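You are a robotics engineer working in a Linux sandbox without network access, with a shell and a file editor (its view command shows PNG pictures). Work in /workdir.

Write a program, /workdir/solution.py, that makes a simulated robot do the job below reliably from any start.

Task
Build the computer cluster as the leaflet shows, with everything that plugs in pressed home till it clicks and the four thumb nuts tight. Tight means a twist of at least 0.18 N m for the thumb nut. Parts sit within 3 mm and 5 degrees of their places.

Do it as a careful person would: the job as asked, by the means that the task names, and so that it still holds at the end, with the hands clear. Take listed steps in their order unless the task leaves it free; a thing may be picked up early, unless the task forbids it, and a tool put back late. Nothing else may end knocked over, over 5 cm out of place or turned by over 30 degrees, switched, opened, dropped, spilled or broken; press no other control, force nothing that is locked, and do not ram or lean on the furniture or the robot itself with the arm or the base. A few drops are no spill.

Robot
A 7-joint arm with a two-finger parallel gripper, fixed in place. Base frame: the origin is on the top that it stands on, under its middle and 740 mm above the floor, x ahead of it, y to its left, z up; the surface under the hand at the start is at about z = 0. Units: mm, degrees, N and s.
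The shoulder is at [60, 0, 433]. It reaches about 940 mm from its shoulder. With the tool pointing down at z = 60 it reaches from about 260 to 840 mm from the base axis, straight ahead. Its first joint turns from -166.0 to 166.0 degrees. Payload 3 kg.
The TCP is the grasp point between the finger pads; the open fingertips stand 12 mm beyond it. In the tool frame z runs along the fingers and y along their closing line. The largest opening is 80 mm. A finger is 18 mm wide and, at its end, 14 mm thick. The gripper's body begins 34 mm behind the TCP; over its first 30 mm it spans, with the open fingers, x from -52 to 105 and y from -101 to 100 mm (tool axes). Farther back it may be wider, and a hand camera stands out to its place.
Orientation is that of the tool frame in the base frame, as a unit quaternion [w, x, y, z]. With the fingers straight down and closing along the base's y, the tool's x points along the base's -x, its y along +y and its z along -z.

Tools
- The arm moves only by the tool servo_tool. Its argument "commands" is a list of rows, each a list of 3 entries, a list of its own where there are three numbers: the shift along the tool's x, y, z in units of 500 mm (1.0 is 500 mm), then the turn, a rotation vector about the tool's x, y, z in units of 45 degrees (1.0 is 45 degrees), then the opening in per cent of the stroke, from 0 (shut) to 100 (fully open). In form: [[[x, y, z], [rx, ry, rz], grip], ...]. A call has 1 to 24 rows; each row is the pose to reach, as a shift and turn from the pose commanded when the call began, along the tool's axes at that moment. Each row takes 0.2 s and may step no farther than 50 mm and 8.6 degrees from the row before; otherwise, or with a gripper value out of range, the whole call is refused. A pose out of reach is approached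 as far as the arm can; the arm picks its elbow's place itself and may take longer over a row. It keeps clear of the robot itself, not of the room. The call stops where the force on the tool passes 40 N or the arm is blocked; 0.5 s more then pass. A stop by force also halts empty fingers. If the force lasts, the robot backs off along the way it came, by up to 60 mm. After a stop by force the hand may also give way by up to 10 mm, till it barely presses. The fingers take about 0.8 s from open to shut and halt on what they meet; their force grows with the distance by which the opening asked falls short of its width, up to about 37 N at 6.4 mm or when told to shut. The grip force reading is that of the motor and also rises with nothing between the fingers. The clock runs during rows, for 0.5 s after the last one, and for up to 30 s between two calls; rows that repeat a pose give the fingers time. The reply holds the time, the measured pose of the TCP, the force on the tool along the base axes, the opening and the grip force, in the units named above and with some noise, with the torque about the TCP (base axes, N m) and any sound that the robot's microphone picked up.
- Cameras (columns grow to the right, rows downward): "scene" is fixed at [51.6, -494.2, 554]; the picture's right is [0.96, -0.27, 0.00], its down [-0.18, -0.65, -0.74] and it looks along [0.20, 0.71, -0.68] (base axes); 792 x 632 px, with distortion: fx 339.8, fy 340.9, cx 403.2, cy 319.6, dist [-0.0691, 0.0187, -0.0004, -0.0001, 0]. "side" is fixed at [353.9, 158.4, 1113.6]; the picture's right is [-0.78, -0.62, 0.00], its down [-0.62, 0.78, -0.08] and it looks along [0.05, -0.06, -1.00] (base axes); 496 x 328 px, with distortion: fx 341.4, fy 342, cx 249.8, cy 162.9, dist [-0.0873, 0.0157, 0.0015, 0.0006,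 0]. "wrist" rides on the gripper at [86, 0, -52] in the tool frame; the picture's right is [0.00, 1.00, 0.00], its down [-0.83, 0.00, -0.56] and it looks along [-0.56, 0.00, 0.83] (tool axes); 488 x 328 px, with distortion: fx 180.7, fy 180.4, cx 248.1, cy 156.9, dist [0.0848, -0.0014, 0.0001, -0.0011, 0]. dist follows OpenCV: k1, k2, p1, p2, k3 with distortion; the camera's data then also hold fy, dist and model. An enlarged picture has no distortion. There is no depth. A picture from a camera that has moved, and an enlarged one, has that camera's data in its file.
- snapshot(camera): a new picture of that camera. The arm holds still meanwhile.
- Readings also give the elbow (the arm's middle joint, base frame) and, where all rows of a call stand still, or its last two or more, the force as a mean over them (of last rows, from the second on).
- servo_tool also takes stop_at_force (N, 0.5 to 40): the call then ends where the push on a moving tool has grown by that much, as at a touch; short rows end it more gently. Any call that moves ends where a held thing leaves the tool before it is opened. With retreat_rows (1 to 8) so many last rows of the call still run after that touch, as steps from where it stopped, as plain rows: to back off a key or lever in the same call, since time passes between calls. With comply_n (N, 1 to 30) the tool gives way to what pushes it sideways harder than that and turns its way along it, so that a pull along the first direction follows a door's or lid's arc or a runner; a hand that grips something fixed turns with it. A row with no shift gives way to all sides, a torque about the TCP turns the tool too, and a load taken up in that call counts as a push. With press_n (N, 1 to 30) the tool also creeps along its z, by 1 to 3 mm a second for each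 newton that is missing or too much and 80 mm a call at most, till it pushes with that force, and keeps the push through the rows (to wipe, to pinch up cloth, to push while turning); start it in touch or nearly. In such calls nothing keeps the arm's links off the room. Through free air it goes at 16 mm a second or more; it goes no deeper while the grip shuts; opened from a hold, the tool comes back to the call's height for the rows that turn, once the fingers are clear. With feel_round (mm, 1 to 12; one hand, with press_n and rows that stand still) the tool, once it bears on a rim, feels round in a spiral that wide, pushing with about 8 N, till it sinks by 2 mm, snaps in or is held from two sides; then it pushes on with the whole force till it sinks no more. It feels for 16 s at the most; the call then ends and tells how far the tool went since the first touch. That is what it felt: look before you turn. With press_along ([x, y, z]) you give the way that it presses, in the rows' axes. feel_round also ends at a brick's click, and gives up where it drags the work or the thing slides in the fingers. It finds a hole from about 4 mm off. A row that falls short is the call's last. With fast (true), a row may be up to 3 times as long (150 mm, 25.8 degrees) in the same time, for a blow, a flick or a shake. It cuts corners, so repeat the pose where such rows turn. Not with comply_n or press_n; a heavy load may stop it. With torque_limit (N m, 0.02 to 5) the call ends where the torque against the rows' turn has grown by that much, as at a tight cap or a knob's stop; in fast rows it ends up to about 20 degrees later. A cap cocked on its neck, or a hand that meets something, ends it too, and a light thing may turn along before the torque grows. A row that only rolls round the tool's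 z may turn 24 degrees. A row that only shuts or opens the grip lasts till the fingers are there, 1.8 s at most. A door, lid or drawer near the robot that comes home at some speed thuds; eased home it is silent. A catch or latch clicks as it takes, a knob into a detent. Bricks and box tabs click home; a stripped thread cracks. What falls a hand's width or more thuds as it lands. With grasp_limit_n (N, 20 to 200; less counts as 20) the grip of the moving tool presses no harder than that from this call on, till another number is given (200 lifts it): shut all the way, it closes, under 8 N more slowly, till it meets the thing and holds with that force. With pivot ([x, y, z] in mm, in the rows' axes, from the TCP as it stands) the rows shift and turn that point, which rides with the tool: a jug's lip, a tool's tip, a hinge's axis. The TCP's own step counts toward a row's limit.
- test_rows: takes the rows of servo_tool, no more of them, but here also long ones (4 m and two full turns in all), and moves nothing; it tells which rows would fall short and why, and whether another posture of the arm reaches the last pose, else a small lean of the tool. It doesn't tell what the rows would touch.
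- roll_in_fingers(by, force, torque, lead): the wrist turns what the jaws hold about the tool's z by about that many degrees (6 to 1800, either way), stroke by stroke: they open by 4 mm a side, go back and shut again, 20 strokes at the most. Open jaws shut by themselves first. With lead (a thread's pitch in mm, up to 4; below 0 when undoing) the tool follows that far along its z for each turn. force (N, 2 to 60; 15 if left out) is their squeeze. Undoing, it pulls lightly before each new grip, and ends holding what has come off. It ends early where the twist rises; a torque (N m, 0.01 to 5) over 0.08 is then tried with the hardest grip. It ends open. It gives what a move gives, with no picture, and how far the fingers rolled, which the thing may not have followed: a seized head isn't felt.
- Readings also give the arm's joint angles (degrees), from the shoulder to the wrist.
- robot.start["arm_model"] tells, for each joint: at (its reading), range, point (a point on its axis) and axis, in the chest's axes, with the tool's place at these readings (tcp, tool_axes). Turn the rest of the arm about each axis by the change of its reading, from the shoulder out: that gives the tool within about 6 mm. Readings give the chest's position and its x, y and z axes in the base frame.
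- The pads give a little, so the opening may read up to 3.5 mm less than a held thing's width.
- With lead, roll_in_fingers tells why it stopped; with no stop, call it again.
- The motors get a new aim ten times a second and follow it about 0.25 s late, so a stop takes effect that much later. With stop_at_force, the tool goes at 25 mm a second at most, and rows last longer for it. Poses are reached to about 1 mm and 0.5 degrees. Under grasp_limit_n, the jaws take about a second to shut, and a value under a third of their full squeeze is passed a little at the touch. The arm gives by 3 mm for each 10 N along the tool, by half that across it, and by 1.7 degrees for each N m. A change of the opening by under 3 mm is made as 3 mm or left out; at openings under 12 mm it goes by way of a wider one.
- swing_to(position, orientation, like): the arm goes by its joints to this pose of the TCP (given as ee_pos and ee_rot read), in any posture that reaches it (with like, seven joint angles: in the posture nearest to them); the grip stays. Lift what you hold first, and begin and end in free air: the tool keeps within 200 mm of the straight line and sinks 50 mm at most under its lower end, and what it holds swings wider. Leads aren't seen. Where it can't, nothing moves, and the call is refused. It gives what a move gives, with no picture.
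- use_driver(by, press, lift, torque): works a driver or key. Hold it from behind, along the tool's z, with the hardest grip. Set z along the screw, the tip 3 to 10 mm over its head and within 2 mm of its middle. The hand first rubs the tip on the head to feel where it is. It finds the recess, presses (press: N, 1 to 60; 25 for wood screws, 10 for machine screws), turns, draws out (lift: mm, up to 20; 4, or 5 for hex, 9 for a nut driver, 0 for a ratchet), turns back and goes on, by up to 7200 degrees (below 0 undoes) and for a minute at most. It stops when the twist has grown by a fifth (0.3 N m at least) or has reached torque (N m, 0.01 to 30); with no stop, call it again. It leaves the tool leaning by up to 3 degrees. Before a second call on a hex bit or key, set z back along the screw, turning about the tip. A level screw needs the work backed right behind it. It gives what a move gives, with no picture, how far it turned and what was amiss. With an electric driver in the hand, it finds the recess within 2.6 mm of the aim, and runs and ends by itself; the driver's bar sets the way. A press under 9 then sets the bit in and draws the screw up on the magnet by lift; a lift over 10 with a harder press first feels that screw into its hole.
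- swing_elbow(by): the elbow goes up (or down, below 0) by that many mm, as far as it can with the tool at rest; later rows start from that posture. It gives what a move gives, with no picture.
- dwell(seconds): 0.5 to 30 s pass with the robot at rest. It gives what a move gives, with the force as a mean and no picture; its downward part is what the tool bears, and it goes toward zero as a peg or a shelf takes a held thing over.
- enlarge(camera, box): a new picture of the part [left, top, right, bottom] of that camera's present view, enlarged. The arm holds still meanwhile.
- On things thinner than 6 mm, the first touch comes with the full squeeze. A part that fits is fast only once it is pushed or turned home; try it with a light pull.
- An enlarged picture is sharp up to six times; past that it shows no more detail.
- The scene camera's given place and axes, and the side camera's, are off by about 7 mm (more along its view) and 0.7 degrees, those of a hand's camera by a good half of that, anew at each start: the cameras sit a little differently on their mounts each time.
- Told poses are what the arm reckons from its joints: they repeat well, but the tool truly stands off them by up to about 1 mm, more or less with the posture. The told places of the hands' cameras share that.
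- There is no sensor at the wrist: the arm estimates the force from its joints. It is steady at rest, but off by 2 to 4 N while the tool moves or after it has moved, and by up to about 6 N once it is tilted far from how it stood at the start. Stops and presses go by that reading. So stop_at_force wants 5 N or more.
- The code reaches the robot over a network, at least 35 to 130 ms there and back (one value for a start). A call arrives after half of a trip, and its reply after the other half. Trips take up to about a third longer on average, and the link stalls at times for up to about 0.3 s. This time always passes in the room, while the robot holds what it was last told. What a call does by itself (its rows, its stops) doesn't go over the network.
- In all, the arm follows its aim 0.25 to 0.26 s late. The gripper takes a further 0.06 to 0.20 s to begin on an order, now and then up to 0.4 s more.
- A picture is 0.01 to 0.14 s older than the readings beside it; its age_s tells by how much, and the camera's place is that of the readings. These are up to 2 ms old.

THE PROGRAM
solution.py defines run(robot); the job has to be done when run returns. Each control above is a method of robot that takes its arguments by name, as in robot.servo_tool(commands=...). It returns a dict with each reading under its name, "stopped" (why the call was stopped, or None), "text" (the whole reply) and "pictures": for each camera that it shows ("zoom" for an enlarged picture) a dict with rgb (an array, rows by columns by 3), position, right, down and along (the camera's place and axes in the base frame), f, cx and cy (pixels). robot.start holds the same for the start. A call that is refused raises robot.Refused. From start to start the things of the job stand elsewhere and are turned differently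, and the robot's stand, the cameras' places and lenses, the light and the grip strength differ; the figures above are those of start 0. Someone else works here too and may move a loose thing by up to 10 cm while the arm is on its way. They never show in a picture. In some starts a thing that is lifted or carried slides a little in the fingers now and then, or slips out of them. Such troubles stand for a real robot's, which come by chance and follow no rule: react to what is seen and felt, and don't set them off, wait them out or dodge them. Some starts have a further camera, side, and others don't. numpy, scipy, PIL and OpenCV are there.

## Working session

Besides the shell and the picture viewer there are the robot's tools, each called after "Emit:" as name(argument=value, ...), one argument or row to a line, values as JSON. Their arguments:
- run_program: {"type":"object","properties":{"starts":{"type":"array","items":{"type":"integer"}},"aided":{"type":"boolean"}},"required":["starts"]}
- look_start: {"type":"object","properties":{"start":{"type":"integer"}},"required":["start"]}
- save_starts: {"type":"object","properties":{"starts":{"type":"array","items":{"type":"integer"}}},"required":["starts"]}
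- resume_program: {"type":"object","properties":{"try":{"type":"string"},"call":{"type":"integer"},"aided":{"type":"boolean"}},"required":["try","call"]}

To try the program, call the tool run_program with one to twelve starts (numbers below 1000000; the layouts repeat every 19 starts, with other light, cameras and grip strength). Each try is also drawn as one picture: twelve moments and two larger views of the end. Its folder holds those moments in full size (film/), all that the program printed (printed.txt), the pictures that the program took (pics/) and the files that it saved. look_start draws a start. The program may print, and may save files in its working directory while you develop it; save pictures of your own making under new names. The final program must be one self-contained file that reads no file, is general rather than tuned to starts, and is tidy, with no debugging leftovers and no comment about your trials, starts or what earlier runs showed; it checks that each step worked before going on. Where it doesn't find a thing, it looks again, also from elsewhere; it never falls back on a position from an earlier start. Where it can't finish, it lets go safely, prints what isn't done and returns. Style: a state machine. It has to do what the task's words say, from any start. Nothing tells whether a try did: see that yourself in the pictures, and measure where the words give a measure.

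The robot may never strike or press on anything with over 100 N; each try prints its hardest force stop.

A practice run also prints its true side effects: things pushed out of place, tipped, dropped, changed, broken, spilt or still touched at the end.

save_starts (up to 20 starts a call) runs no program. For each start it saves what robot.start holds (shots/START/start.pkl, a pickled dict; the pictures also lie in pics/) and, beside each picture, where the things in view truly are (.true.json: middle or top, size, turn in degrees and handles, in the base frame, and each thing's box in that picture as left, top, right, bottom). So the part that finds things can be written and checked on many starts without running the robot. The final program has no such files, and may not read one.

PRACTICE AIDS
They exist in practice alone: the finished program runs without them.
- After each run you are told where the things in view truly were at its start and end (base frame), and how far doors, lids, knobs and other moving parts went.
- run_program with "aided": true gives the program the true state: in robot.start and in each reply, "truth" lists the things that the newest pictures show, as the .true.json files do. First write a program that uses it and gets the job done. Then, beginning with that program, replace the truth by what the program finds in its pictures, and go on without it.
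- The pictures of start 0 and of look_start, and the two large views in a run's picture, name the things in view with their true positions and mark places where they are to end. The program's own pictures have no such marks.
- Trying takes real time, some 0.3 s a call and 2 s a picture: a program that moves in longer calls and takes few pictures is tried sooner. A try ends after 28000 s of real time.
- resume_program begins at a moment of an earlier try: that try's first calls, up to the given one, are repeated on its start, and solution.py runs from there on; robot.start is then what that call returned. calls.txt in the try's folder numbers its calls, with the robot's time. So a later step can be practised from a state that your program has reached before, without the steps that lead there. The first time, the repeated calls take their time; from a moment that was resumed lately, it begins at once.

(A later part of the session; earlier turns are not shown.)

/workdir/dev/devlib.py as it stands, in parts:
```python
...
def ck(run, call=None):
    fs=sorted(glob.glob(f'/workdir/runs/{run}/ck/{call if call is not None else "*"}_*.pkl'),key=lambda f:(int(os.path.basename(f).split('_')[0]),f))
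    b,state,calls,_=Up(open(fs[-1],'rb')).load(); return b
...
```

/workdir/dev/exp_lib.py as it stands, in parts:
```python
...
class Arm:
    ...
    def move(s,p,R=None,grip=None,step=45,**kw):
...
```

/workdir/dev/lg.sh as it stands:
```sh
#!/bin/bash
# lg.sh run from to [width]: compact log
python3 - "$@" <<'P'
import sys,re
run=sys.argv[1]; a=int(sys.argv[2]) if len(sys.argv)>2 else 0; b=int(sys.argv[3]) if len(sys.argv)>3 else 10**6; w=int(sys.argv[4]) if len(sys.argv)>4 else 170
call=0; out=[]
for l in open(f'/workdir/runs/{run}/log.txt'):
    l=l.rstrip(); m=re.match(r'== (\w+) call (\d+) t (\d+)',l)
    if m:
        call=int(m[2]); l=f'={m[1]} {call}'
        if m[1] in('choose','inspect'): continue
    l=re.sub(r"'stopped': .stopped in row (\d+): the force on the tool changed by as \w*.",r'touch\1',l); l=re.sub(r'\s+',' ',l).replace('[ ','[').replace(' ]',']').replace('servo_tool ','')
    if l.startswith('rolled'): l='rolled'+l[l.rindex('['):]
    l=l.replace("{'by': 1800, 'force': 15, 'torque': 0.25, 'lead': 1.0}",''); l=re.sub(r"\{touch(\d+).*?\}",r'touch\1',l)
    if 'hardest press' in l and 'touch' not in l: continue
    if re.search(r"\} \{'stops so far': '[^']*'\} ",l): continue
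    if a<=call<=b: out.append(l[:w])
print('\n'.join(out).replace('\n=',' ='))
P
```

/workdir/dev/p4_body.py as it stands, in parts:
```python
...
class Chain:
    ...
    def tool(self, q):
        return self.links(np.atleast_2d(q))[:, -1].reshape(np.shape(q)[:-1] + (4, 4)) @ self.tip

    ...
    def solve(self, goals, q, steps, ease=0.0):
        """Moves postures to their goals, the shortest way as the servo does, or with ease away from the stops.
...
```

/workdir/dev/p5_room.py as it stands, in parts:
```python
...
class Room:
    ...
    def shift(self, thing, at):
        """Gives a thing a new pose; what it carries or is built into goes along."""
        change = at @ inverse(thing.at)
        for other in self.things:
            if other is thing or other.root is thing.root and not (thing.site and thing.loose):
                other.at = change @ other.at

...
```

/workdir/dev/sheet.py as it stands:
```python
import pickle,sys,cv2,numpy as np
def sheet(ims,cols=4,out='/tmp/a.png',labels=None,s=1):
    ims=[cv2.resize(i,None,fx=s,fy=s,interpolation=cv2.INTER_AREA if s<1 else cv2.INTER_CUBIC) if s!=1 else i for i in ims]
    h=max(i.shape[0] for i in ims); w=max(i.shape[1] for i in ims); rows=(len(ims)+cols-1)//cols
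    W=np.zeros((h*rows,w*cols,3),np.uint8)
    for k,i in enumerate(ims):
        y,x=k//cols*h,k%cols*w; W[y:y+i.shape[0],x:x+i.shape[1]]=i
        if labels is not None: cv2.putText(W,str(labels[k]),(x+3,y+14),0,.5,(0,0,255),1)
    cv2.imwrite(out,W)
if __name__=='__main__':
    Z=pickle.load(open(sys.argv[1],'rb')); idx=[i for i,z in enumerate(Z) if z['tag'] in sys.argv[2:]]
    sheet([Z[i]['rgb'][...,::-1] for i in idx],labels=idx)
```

```bash
cd /workdir/runs; grep -hE "^stroke|^ends|== tighten|== release call 1[6-9]..|== release call 2" 024_start19/log.txt | tail -32 | cut -c1-150; for r in 024_start*; do echo $r $(grep -c FAULT $r/log.txt) $(grep FAULT $r/log.txt | cut -c7-40 | sort | uniq -c | tr -s ' ' | tr '\n' ';'); done
```

```text
stroke 7 2267 2 -0.16 [2.1, -1.0, 5.3] [ 0.53  0.78 -5.2 ]
stroke 9 2277 3 0.11 [3.3, 0.9, -0.9] [ 0.83  0.88 -5.6 ]
== release call 1848 t 2414 wall 4980 cpu 320 295MB
== tighten call 1889 t 2459 wall 5053 cpu 324 295MB
ends [np.int64(-160), np.int64(155)] [200.0, -220.0]
stroke 149 149 0 -0.1 [0.0, -0.2, 3.0] [-0.3  -0.23 -0.4 ]
stroke 306 455 0 -0.15 [0.7, 0.9, 2.3] [-0.1  -0.03 -1.3 ]
stroke 307 761 0 -0.01 [-0.9, 1.9, 0.3] [ 0.1  -0.03 -2.2 ]
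stroke 306 1067 0 -0.15 [0.4, -1.3, -0.4] [ 0.2   0.17 -2.8 ]
stroke 308 1375 0 -0.07 [0.6, 1.5, -0.6] [-0.   -0.03 -3.9 ]
stroke 307 1682 0 -0.14 [2.6, 0.3, 1.7] [ 0.3   0.07 -4.6 ]
stroke 308 1990 0 0.03 [-0.1, 1.2, 0.4] [ 0.3   0.57 -5.6 ]
stroke 254 2244 0 -0.07 [1.7, 2.1, -0.3] [-0.3  -0.13 -5.9 ]
stroke 7 2251 0 -0.18 [0.0, 0.9, -0.4] [-0.3   0.07 -6.4 ]
stroke 15 2265 1 -0.14 [-0.6, 1.8, 0.9] [-0.   -0.23 -6.2 ]
stroke 16 2281 2 -0.13 [0.9, 0.3, 1.4] [ 0.1  -0.13 -5.5 ]
stroke 13 2294 3 -0.23 [1.0, 1.1, 0.0] [ 0.1  -0.13 -5.7 ]
== release call 1934 t 2612 wall 5394 cpu 324 295MB
== tighten call 1975 t 2662 wall 5438 cpu 327 295MB
ends [np.int64(-175), np.int64(145)] [190.0, -230.0]
stroke 142 142 0 -0.13 [3.5, 3.6, 0.5] [ 0.49  0.71 -0.8 ]
stroke 312 454 0 -0.18 [-0.7, -0.3, 1.3] [ 0.39  0.01 -1.6 ]
stroke 314 768 0 -0.14 [1.0, -0.5, 0.7] [ 0.19 -0.19 -2.6 ]
stroke 312 1080 0 -0.16 [-1.5, 0.9, 0.0] [ 0.09  0.21 -3.4 ]
stroke 314 1394 0 0.05 [0.1, 2.5, 0.2] [ 0.39 -0.19 -4.3 ]
stroke 313 1707 0 -0.1 [-0.6, 0.7, 0.0] [ 0.19 -0.09 -5.1 ]
stroke 312 2019 0 -0.25 [0.4, 1.3, 1.1] [ 0.19  0.01 -6.  ]
stroke 227 2246 0 0.14 [0.3, 1.7, 0.6] [-0.31  0.21 -6.  ]
stroke 15 2262 1 0.07 [0.8, 1.4, 0.5] [-0.31 -0.09 -6.4 ]
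stroke 13 2275 2 -0.16 [0.5, -0.6, 0.6] [-0.11  0.11 -5.9 ]
stroke 14 2289 3 -0.25 [-0.7, 1.4, 0.5] [-0.11 -0.19 -6.  ]
== release call 2016 t 2812 wall 5725 cpu 327 295MB
024_start19 8 2 the arm did not get through; 1 the board is not where it was; 4 the deck did not go in; 1 the deck is not in the fingers;
024_start21 0
024_start22 11 2 the fingers did not close on the p; 8 the red did not go in; 1 the yellow is not where it was;
024_start23 9 1 the blue is not in the fingers; 1 the board is not in the fingers; 1 the red is not in the fingers; 5 the yellow did not go in; 1 the yellow is not in the fingers;
024_start24 8 2 the board is not where it was; 2 the fingers met something; 1 the nut is not in the fingers; 1 the power is not in the fingers; 2 the spacer is not in the fingers;
024_start25 11 11 the drive did not go in;
024_start27 12 12 the drive did not go in;
024_start32 0
024_start33 5 1 the arm did not get through; 3 the board did not go in; 1 the board is not where it was;
024_start34 6 6 the arm did not get through;
024_start35 12 1 the board is not where it was; 6 the deck did not go in; 3 the drive did not go in; 1 the power is not in the fingers; 1 the purple did not go in;
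024_start36 7 2 the board is not where it was; 1 the drive is not in the fingers; 1 the power did not go in; 1 the power is not in the fingers; 1 the red is not in the fingers; 1 the yellow is not in the fingers;
```

```bash
cd /workdir/dev; ./lg.sh 024_start22 440 640 150 | head -50; echo ------; ./lg.sh 024_start24 1085 1125 150 | head -24; echo -----; ./lg.sh 024_start24 1975 2030 130 | head -30
```

```text
 travel 0 1
 travel 0 1
[71] close yellow [459.32 469.34 7.4] 0.8 moved [0.67 0.14] up [1. -0. -0.01 3.32] =pick 450
PICK yellow 7.2 w44 tcp[16 0 18] -> table 0° [477. 472. 3.] 0° [108. 625. 4.]
 travel 0 1
[72] glance yellow 0.66 [-0.18 -0.62 -0.02] [0.04 0.06 -0.02]
at grip [-0.3 -0.38 -0.81 0.54 0.22 -0.12]
[73] note yellow 0.35 [-0. 0.02 -0. -0.01 -0.03 0.] 43.1 =lift 461
[74] load yellow 0.87 [0. 0. -0.] 43.1
[75] note yellow 0.6 [-0.21 0.1 -0.49 -0.15 0.8 0.06] 43.1 =bring 464
 travel 0 2
[76] load yellow 0.85 [-0. 0. 0.] 43.1 =put_down 468 =release 470
opened [0.07 0.31 0.2] [-0.3, -0.2, -2.1]
 travel 0 1
 travel 0 1
[77] close yellow [124.55 625.18 7.69] 0.8 moved [0.32 0.69] up [1. 0. -0.01 3.62]
 travel 0 1
 travel 0 1
 travel 0 1
[78] close card tray [415.76 640.16 7.48] 0.74 moved [1.04 0.14] up [-0. 0. 1. -0.27] =pick 487
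PICK yellow 5.7 w44 tcp[17 0 29] -> holder -30° [107. 625. 4.] 60° [442. 664. 16.]
 travel 0 1
[79] glance yellow 0.01 [-0.16 0.08 0.02] [-0.16 0.01 -0.]
FAULT the yellow is not where it was =recover 491
 travel 0 1
 travel 0 1
[80] close blue [529.63 606.42 7.71] 0.83 moved [2.78 2.65] up [1. 0. -0. 3.47] =pick 497
PICK blue 7.8 w44 tcp[16 0 18] -> table 0° [533. 589. 4.] 0° [235. 634. 4.]
 travel 0 2
[81] glance blue 0.67 [-0.32 -0.18 -0.13] [-0.01 0.05 -0.06]
at grip [-0.07 0.53 0.23 0.35 0.01 -0.11]
[82] note blue 0.23 [-0.03 0.02 -0.04 -0.01 -0.02 0.] 43.1 =lift 509
[83] load blue 0.88 [0. -0. 0.] 43.1
[84] note blue 0.55 [-0.53 0.21 -0.26 -0.04 0.18 0.22] 43.1 =bring 512
 travel 0 1
[85] load blue 0.78 [-0. -0. -0.] 43.1 =put_down 515 =release 517
opened [0.51 -0.17 1.25] [-0.6, 0.0, -0.8]
 travel 0 1
 travel 0 1
[86] close blue [249.37 625.76 7.5] 0.8 moved [0.86 0.5] up [1. -0. -0. 3.34] =pick 525
PICK blue 6.7 w44 tcp[18 0 24] -> holder 50° [234. 635. 3.] -40° [442. 664. 16.]
 travel 0 1
[87] glance blue 0.82 [0.41 0.15 0.17] [0.06 -0.06 -0.03]
at grip [-0.34 -0.09 0.42 0.07 -0.19 0.]
[88] note blue 0.59 [0.03 0.02 0.04 -0.02 0.17 -0.] 43.4 =lift 536
[89] load blue 0.96 [-0. 0. 0.] 43.4
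[90] note blue 0.81 [-0.09 0.33 -0.03 -0.01 0.1 -0.06] 43.4 =bring 539
 travel 0 3 =align 542
[91] load blue 0.9 [0. 0. -0.] 43.4
[92] glance card tray 0.81 [-0.44 -0.19 -0.09] [-0.02 0.06 -0.16]
------
=align 1086
[198] load drive 0.72 [0. -0. -0.] 9.5
[199] glance board 0.59 [0.32 -1.23 0.26] [-0.01 0.02 0.13]
[200] load drive 0.63 [0. 0. 0.] 9.5
[201] glance board 0.66 [-0.07 0.07 -0.17] [-0.02 0. 0.05] =insert 1098
 ! 1102 {'stop_at_force': 6} touch5 [0.3, -0.9, 4.7]
 standoff [0.29 0.37 1.36] [0.3, -0.9, 4.7]
 standoff [0.29 0.37 1.36] [0.3, -0.9, 4.7]
 ! 1103 {'press_n': 26, 'press_along': [0.02048522378994207, -0.006022411781235132, 0.9997720170932056]} {'heard': 'snap'} [-0.9, 2.8, 24.9] =release 1103
opened [-0.39 0.02 1.65] [-1.6, 0.9, 0.9] =pick 1105
PICK fuse 10.6 w18 tcp[-13 0 12] -> holder 50° [550. -257. 3.] -40° [342. -302. 16.]
 travel 0 2
[202] glance fuse 0.84 [-0.12 -0.02 -0.04] [0.12 0.01 0.]
 ! 1114 {'stop_at_force': 10} touch2 [1.2, 1.4, 2.0]
FAULT the fingers met something =recover 1114
 travel 0 2
 travel 0 1
[203] close fuse [547.54 -258.46 2.41] 0.62 moved [0.82 3.04] up [-1. -0.03 -0.04 2.56] =pick 1122
PICK fuse 11.2 w18 tcp[-13 0 12] -> holder 50° [551. -257. 3.] -40° [342. -302. 16.]
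 travel 0 2
[204] glance fuse 0.81 [-0.39 -0.04 -0.04] [-0.28 0.02 0.01]
 ! 1131 {'stop_at_force': 10} touch2 [-0.3, 1.8, 3.1]
FAULT the fingers met something
-----
=release 1997
opened [0.64 -0.11 -0.5] [0.6, 0.4, 2.7] =pick 1999
PICK nut 2.3 w25 tcp[0 0 17] -> goal 0° [604. -272. 0.] 0° [233. -51. 81.]
 travel 0 2
[344] glance nut 0.63 [0.15 0.1 0.02] [0.04 0.06 0.]
at grip [-0.18 -0.29 -0.25 -0.1 -0.14 -0.11]
[345] note nut 0.36 [-0.02 0.01 -0.04 -0. -0.04 0.] 24.5 =lift 2011
[346] load nut 0.84 [-0. 0. -0.] 24.5
[347] note nut 0.74 [-0.17 0.65 0.17 0.02 0.12 0.01] 24.5 =bring 2014
 travel 0 2
 ! 2016 swing_to {} {'stopped': 'the held thing left the tool; the commanded pose is now the '} [0.5, 1.2, 3.6]
FAULT the nut is not in the fingers =recover 2016
EARLY STOP
```

```bash
cd /workdir/runs; ls 024_start19/k | grep -i power | tr '\n' ' '; echo; ls 024_start33/k | grep -i power | tr '\n' ' '; cat ../dev/t_k2.py | head -30
```

```text
0104_close_power_tray.pkl 0110_glance_power_tray.pkl 0112_glance_power_tray.pkl 0131_glance_power_tray.pkl 0133_glance_power_tray.pkl 0150_glance_power_tray.pkl 0152_glance_power_tray.pkl 0169_glance_power_tray.pkl 0171_glance_power_tray.pkl 0188_glance_power_tray.pkl 0190_glance_power_tray.pkl 0201_close_power.pkl 0202_glance_power.pkl 0203_note_power.pkl 0204_load_power.pkl 0205_note_power.pkl 0206_load_power.pkl 0207_glance_power_tray.pkl 0208_load_power.pkl 0209_glance_power_tray.pkl 0210_load_power.pkl 0211_glance_power.pkl 0212_glance_power.pkl 0213_note_power.pkl 0214_load_power.pkl 0215_note_power.pkl 0216_load_power.pkl 0218_load_power.pkl 
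0161_close_power_tray.pkl 0167_glance_power_tray.pkl 0169_glance_power_tray.pkl 0211_glance_power_tray.pkl 0213_glance_power_tray.pkl 0237_glance_power_tray.pkl 0239_glance_power_tray.pkl 0250_close_power.pkl 0251_glance_power.pkl 0252_note_power.pkl 0253_load_power.pkl 0254_note_power.pkl 0255_load_power.pkl 0256_glance_power_tray.pkl 0257_load_power.pkl 0258_glance_power_tray.pkl 0259_load_power.pkl 0260_glance_power.pkl 0261_glance_power.pkl 0262_note_power.pkl 0263_load_power.pkl 0264_note_power.pkl 0265_load_power.pkl 0267_load_power.pkl from devlib import *
ims=[]
for a in sys.argv[1:]:
    if '_' in a: run=a; continue
    raw=a.endswith('r'); n=int(a.rstrip('r')); vs,fitted,room=kept(run,n)
    for v in vs:
        im=draw(v,[] if raw else [(MODELS[k],at) for k,at in fitted],s=1,gain=float(os.environ.get("G",1.3))); im=cv2.resize(im,(400,269),interpolation=cv2.INTER_AREA); cv2.putText(im,f'{run[9:]}:{n}',(5,20),0,.6,(0,255,255),2); ims.append(im)
C=int(os.environ.get('C',4))
while len(ims)%C: ims.append(ims[0]*0)
cv2.imwrite('/workdir/pics/k.png',np.vstack([np.hstack(ims[i:i+C]) for i in range(0,len(ims),C)]))
```

```bash
cd /workdir/dev; C=4 python3 t_k2.py 024_start19 201r 211r 212r 218r 024_start33 250r 260r 261r 024_start22 77 79 024_start24 202 204; ./lg.sh 024_start22 640 760 130 | grep -A7 "PICK purple" | head -24;  ./lg.sh 024_start24 1131 1175 150 | grep -E "PICK|FAULT|at grip|!" ; grep -E "^111[2-4] " ../runs/024_start24/replies.txt | cut -c1-420
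```

```text
PICK purple 9.0 w44 tcp[20 0 21] -> table -20° [401. 738. 4.] -20° [235. 634. 4.]
 travel 0 1
[111] glance purple 0.56 [-0.17 0.81 0.] [-0.19 -0.09 0.02]
 ! 659 {'stop_at_force': 10} {'out of reach, approached as far as the arm can': 'row 1 (row 1: the arm is stretched; short by 24.0
at grip [-7.18 0.31 -21.89 -0.06 0.04 0.14]
FAULT the fingers did not close on the purple =recover 660
EARLY STOP
PICK fuse 11.6 w18 tcp[-13 0 13] -> holder 50° [550. -257. 3.] -40° [342. -302. 16.]
at grip [0.29 -0.4 -0.36 -0.21 -1. 0.27]
 ! 1174 {'stop_at_force': 6} touch3 [-0.7, 1.1, 1.8]
 ! 1175 {'press_n': 10, 'feel_round': 3, 'press_along': [0.6750427974010982, -0.01208411014599819, 0.7376796025097099]} {'stopped': 'stopped in row 4:
1112 servo_tool {'stop_at_force': 10} [-0.55 -0.63  0.4 ] time: 1350.4 | ee_pos: [539.0, -261.6, 37.7] | ee_rot: [-0.095, 0.884, 0.198, 0.412] | force: [1.4, 0.2, -0.3] | torque: [-0.06, -0.11, 0.14] | grip_width: 25.4 | gripper_force: 0.0 | joint angles: [-13.2, 51.2, -23.7, 119.0, 113.9, 59.9, 24.4] | elbow: [338.0, -98.9, 571.9] | joints allow a turn about the tool's z of: [100.0, -260.0] | chest position: [-0.1, 
1113 servo_tool {'stop_at_force': 10} [0.44 0.76 0.02] time: 1351.4 | ee_pos: [539.9, -262.8, 38.0] | ee_rot: [-0.091, 0.885, 0.2, 0.41] | force: [-0.6, 0.0, 1.1] | torque: [-0.24, -0.25, 0.06] | grip_width: 25.4 | gripper_force: 0.0 | joint angles: [-13.0, 51.2, -23.8, 118.9, 114.0, 59.5, 24.2] | elbow: [339.0, -99.1, 571.9] | joints allow a turn about the tool's z of: [100.0, -260.0] | chest position: [-0.1, 0.0, 4
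1114 servo_tool {'stop_at_force': 10} [-16.76  -0.77  14.22] time: 1353.1 | ee_pos: [539.5, -261.9, 18.2] | ee_rot: [-0.092, 0.885, 0.197, 0.412] | force: [1.2, 1.4, 2.0] | torque: [-0.15, 0.03, -0.04] | grip_width: 25.4 | gripper_force: 0.1 | joint angles: [-14.0, 54.2, -22.7, 116.9, 115.5, 60.0, 23.1] | elbow: [344.0, -104.0, 556.0] | joints allow a turn about the tool's z of: [100.0, -260.0] | chest position: [-0.
```

View /workdir/pics/k.png

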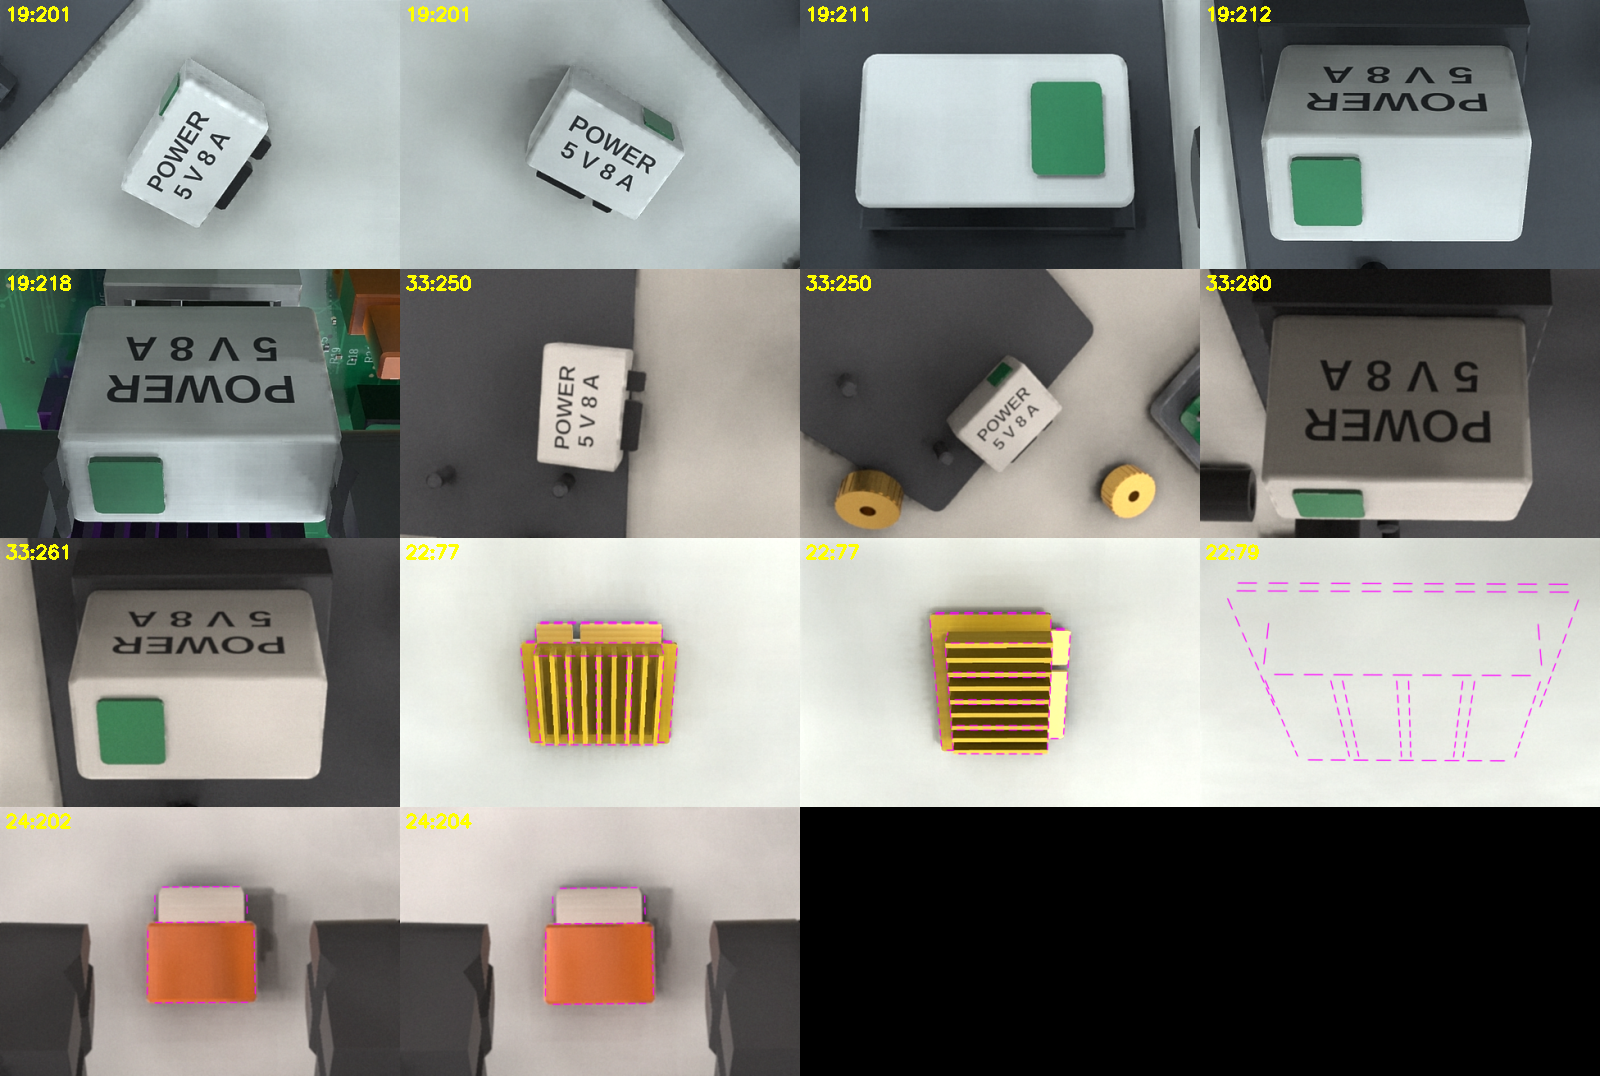

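```bash
cd /workdir/dev; grep -E "^65[5-9] " ../runs/024_start22/replies.txt | sed 's/| force.*| joint angles/ q/; s/| elbow.*chest axes[^|]*//' | cut -c1-420; sed -n 70,158p p4_body.py | grep -n -E "def |margin|lo|hi" | head -30; python3 - <<'P'
import pickle
s=pickle.load(open(sorted(__import__('glob').glob('/workdir/shots/*/start.pkl'))[0],'rb')); print(s['arm_model']['range'])
import re,glob
m=[]
for f in glob.glob('/workdir/runs/024_*/replies.txt'):
    for l in open(f):
        g=re.search(r'joint angles: \[([^\]]*)\]',l)
        if g: m.append((float(g[1].split(',')[3]),f[14:25],l.split()[0],l.split()[1]))
m.sort(); print(m[:5], [x[0] for x in m[::len(m)//200][:10]])
P
ls ../runs/024_start19/k | awk -F_ '$1>220 && $1<300' | grep -E "close_(board|base)" | head; ls ../runs/024_start33/k | awk -F_ '$1>268' | grep -E "close_(board|base)" | head -3
```

```text
655 enlarge {'camera': 'wrist', 'box': [189, 100, 298, 173]}  4.51 times; it has an f, cx and cy of its own
656 servo_tool {'stop_at_force': 10} [ 8.74  0.42 26.75] time: 922.1 | ee_pos: [400.2, 759.8, 45.1] | ee_rot: [-0.123, 0.698, -0.695, -0.123]  q: [64.3, 93.5, 1.5, 26.0, 10.6, 43.0, -33.0] 
657 servo_tool {'stop_at_force': 10} [-0.72 -0.31  0.08] time: 923.5 | ee_pos: [400.2, 759.9, 45.4] | ee_rot: [-0.123, 0.698, -0.695, -0.123]  q: [64.3, 93.4, 1.5, 26.0, 10.6, 43.0, -33.0] 
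658 servo_tool {'stop_at_force': 10} [-0.53 -0.31  0.32] time: 924.7 | ee_pos: [400.2, 759.9, 46.4] | ee_rot: [-0.121, 0.698, -0.695, -0.123]  q: [64.3, 93.3, 1.5, 26.0, 10.7, 43.2, -32.9] 
659 servo_tool {'stop_at_force': 10} [ 7.29 -0.35 21.95] time: 925.5 | ee_pos: [400.2, 759.8, 46.3] | ee_rot: [-0.121, 0.698, -0.695, -0.123]  q: [64.3, 93.3, 1.5, 26.0, 10.7, 43.2, -32.9] 
9:        self.radii = np.array([radius for *_, radius in self.BALLS], float)
12:    def links(self, q):
23:    def tool(self, q):
26:    def balls(self, q):
29:    def margin(self, q):
31:        return np.minimum(q - self.lo, self.hi - q).min(-1)
33:    def eased(self, q):
35:        return np.clip(q, self.lo + 4, self.hi - 4)
37:    def strain(self, q):
38:        """How awkward a posture is, and the slope of that."""
39:        low, high = np.exp((self.lo - q) / 10), np.exp((q - self.hi) / 10)
41:        return (low + high + aside * q ** 2).sum(-1), (high - low) / 10 + 2 * aside * q
43:    def solve(self, goals, q, steps, ease=0.0):
46:        Gives the postures and which of them got there.
57:            slope = np.concatenate([np.cross(axes, tool[:, None, :3, 3] - points), 300 * axes], 2) * np.radians(1)
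59:            gram = slope.transpose(0, 2, 1) @ slope + 0.01 * np.eye(6)
60:            rest = error - np.einsum("nj,nja->na", drift, slope)
61:            change = drift + (slope @ np.linalg.solve(gram, rest[..., None]))[..., 0]
63:            q = np.clip(q + change, self.lo, self.hi)
65:    def legs(self, a, b):
66:        """Postures that split a swing into parts in which the tool stays near the straight line."""
73:    def postures(self, goals, near):
74:        """Several tries at a posture for each goal: an array goals x tries x 7, and which are good."""
77:                                   for side in (-1, 1) for flip in (0, 1)], float)
84:            middle = (self.lo[6] + self.hi[6]) / 2
85:            q[:, 6] = np.clip((q[:, 6] + roll - middle + 180) % 360 - 180 + middle, self.lo[6], self.hi[6])
87:        return q.reshape(-1, len(seeds), 7), (there & (self.margin(q) > 3)).reshape(-1, len(seeds))
[[-164.0, 164.0], [-99.0, 99.0], [-164.0, 164.0], [6.0, 174.0], [-164.0, 164.0], [-33.0, 179.0], [-209.0, 119.0]]
[(24.7, '024_start22', '437', 'servo_tool'), (26.0, '024_start22', '656', 'servo_tool'), (26.0, '024_start22', '657', 'servo_tool'), (26.0, '024_start22', '658', 'servo_tool'), (26.0, '024_start22', '659', 'servo_tool')] [24.7, 39.8, 47.3, 53.5, 56.9, 60.3, 64.5, 67.4, 72.2, 75.4]
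0298_close_board.pkl
0297_close_board.pkl
```

```bash
cd /workdir/dev; sed -n 100,158p p4_body.py; cat devlib.py | head -30; cat > z.py <<'P'
from devlib import *
b=ck('024_start22',660)
b=b[0] if isinstance(b,tuple) else b
g=b.tool@shift(7.29,-0.35,21.95)
q,there=b.chain.solve(g[None],b.q[None],20); print(b.q,q,there,b.chain.tool(q)[0,:3,3],g[:3,3], b.move.stops[0].q)
P
python3 z.py; C=3 python3 t_k2.py 024_start19 298r 024_start33 297r
```

```text
        return np.minimum(q - self.lo, self.hi - q).min(-1)

    def eased(self, q):
        """The postures, drawn back from the stops."""
        return np.clip(q, self.lo + 4, self.hi - 4)

    def strain(self, q):
        """How awkward a posture is, and the slope of that."""
        low, high = np.exp((self.lo - q) / 10), np.exp((q - self.hi) / 10)
        aside = np.array([0, 0, 1, 0, 0.2, 0, 0]) / 150 ** 2
        return (low + high + aside * q ** 2).sum(-1), (high - low) / 10 + 2 * aside * q

    def solve(self, goals, q, steps, ease=0.0):
        """Moves postures to their goals, the shortest way as the servo does, or with ease away from the stops.

        Gives the postures and which of them got there.
        """
        for step in range(steps + 1):
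            links = self.links(q)
            tool = links[:, -1] @ self.tip
            swivel = Rotation.from_matrix(goals[..., :3, :3] @ tool[:, :3, :3].transpose(0, 2, 1)).as_rotvec()
            error = np.c_[goals[..., :3, 3] - tool[:, :3, 3], 300 * swivel]
            if step == steps:
                return q, np.linalg.norm(error, axis=1) < 1.5
            axes = np.einsum("njab,jb->nja", links[..., :3, :3], self.axes)
            points = np.einsum("njab,jb->nja", links[..., :3, :3], self.points) + links[..., :3, 3]
            slope = np.concatenate([np.cross(axes, tool[:, None, :3, 3] - points), 300 * axes], 2) * np.radians(1)
            drift = np.clip(-ease * self.strain(q)[1], -6, 6) * (step < steps - 4)
            gram = slope.transpose(0, 2, 1) @ slope + 0.01 * np.eye(6)
            rest = error - np.einsum("nj,nja->na", drift, slope)
            change = drift + (slope @ np.linalg.solve(gram, rest[..., None]))[..., 0]
            change *= np.minimum(1, 25 / np.abs(change).max(1, keepdims=True).clip(1e-9))
            q = np.clip(q + change, self.lo, self.hi)

    def legs(self, a, b):
        """Postures that split a swing into parts in which the tool stays near the straight line."""
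        places = self.tool(np.linspace(a, b, 9))[:, :3, 3]
        stray = np.linalg.norm(places - np.linspace(places[0], places[-1], 9), axis=1).max()
        if stray > 100 or places[:, 2].min() < min(places[0, 2], places[-1, 2]) - 30 or np.abs(a - b)[:6].max() > 80:
            return self.legs(a, (a + b) / 2) + self.legs((a + b) / 2, b)
        return [b] if np.abs(a - b).max() > 0.05 else []

    def postures(self, goals, near):
        """Several tries at a posture for each goal: an array goals x tries x 7, and which are good."""
        goals = np.array(goals)
        seeds = np.array([near] + [(0, 25, side * 40 * flip, 140, side * (20 + 120 * flip), 25 - 40 * flip, 0)
                                   for side in (-1, 1) for flip in (0, 1)], float)
        q = np.tile(seeds, (len(goals), 1, 1))
        q[:, 1:, 0] = heading((goals[:, :3, 3] - self.shoulder).T)[:, None] - 0.6 * seeds[1:, 2]
        goals, q = np.repeat(goals, len(seeds), 0), q.reshape(-1, 7)
        for _ in range(3):
            own = self.tool(q)[:, :3, :3].transpose(0, 2, 1) @ goals[:, :3, :3]
            roll = np.degrees(np.arctan2(own[:, 1, 0] - own[:, 0, 1], own[:, 0, 0] + own[:, 1, 1]))
            middle = (self.lo[6] + self.hi[6]) / 2
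            q[:, 6] = np.clip((q[:, 6] + roll - middle + 180) % 360 - 180 + middle, self.lo[6], self.hi[6])
            q, there = self.solve(goals, q, 10, ease=200)
        return q.reshape(-1, len(seeds), 7), (there & (self.margin(q) > 3)).reshape(-1, len(seeds))


import os; os.environ["OPENBLAS_NUM_THREADS"]="1"
import glob,pickle,os,sys
HERE=os.path.dirname(os.path.abspath(__file__))
def log(*a): print(*a)
def keep(*a): pass
for f in sorted(glob.glob(HERE+'/p[0-9]_*.py')): exec(compile(open(f).read(),f,'exec'))
from sheet import sheet
np.set_printoptions(precision=2,suppress=True,linewidth=160)
def draw(view,items,s=2,gain=1):
    im=cv2.resize(np.clip(view.rgb[...,::-1]*float(gain),0,255).astype('u1'),None,fx=s,fy=s,interpolation=cv2.INTER_CUBIC)
    for model,at in items:
        p,t,seen,_=model.edges_from(carry(inverse(at),view.eye)); h=model.step*.3
        a=(view.project(carry(at,(p-t*h)[seen]))+.5)*s-.5; b=(view.project(carry(at,(p+t*h)[seen]))+.5)*s-.5
        for u,v in zip(a,b):
            if abs(u).max()<5000 and abs(v).max()<5000: cv2.line(im,tuple((u*16).astype(int)),tuple((v*16).astype(int)),(255,0,255),1,cv2.LINE_AA,4)
    return im
def load_views(path):
    out=[]
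    for d in pickle.load(open(path,'rb')):
        v=View.__new__(View); v.__dict__.update({k:x for k,x in d.items() if k in('rgb','f','centre','size','told','tool','opening','camera','eye','axes')}); v.hand=hand_at(round(d.get('opening',80),1)); v.known=[]; v.prepare(d.get('white'),lambda p,e: np.zeros(len(p),bool)); out.append(v)
    return out
def ortho(v,at,xr,yr,s):
    x,y=np.meshgrid(np.arange(*xr,1/s),np.arange(yr[1],yr[0],-1/s)); P=carry(at,np.stack([x,y,0*x],-1)); px=v.project(P)
    return sample(v.rgb[...,::-1].copy(),px),v.inside(px)&((P-v.eye)@v.axes[:,2]>10)
def gridlines(im,xr,yr,s,step):
    for a in range(int(np.ceil(xr[0]/step))*step,int(xr[1]),step): X=int((a-xr[0])*s); cv2.line(im,(X,0),(X,im.shape[0]),(255,160,0),1); cv2.putText(im,str(a),(X+1,11),0,.4,(0,0,255),1)
    for a in range(int(np.ceil(yr[0]/step))*step,int(yr[1]),step): Y=int((yr[1]-a)*s); cv2.line(im,(0,Y),(im.shape[1],Y),(255,160,0),1); cv2.putText(im,str(a),(1,Y-1),0,.4,(0,0,255),1)
    return im
import json,time
def run_dir(s): return sorted(d for d in glob.glob(f'/workdir/runs/0*_start{s}') if os.path.exists(d+'/fine.pkl'))[-1]
[ 64.3  93.3   1.5  26.   10.6  43.2 -32.9] [[ 60.51  83.44   8.66  47.96   2.09  31.27 -31.86]] [False] [392.54 743.43  29.48] [400.4  760.41  23.08] [ 63.96  77.99   1.41  50.98  13.43  33.75 -36.59]
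```

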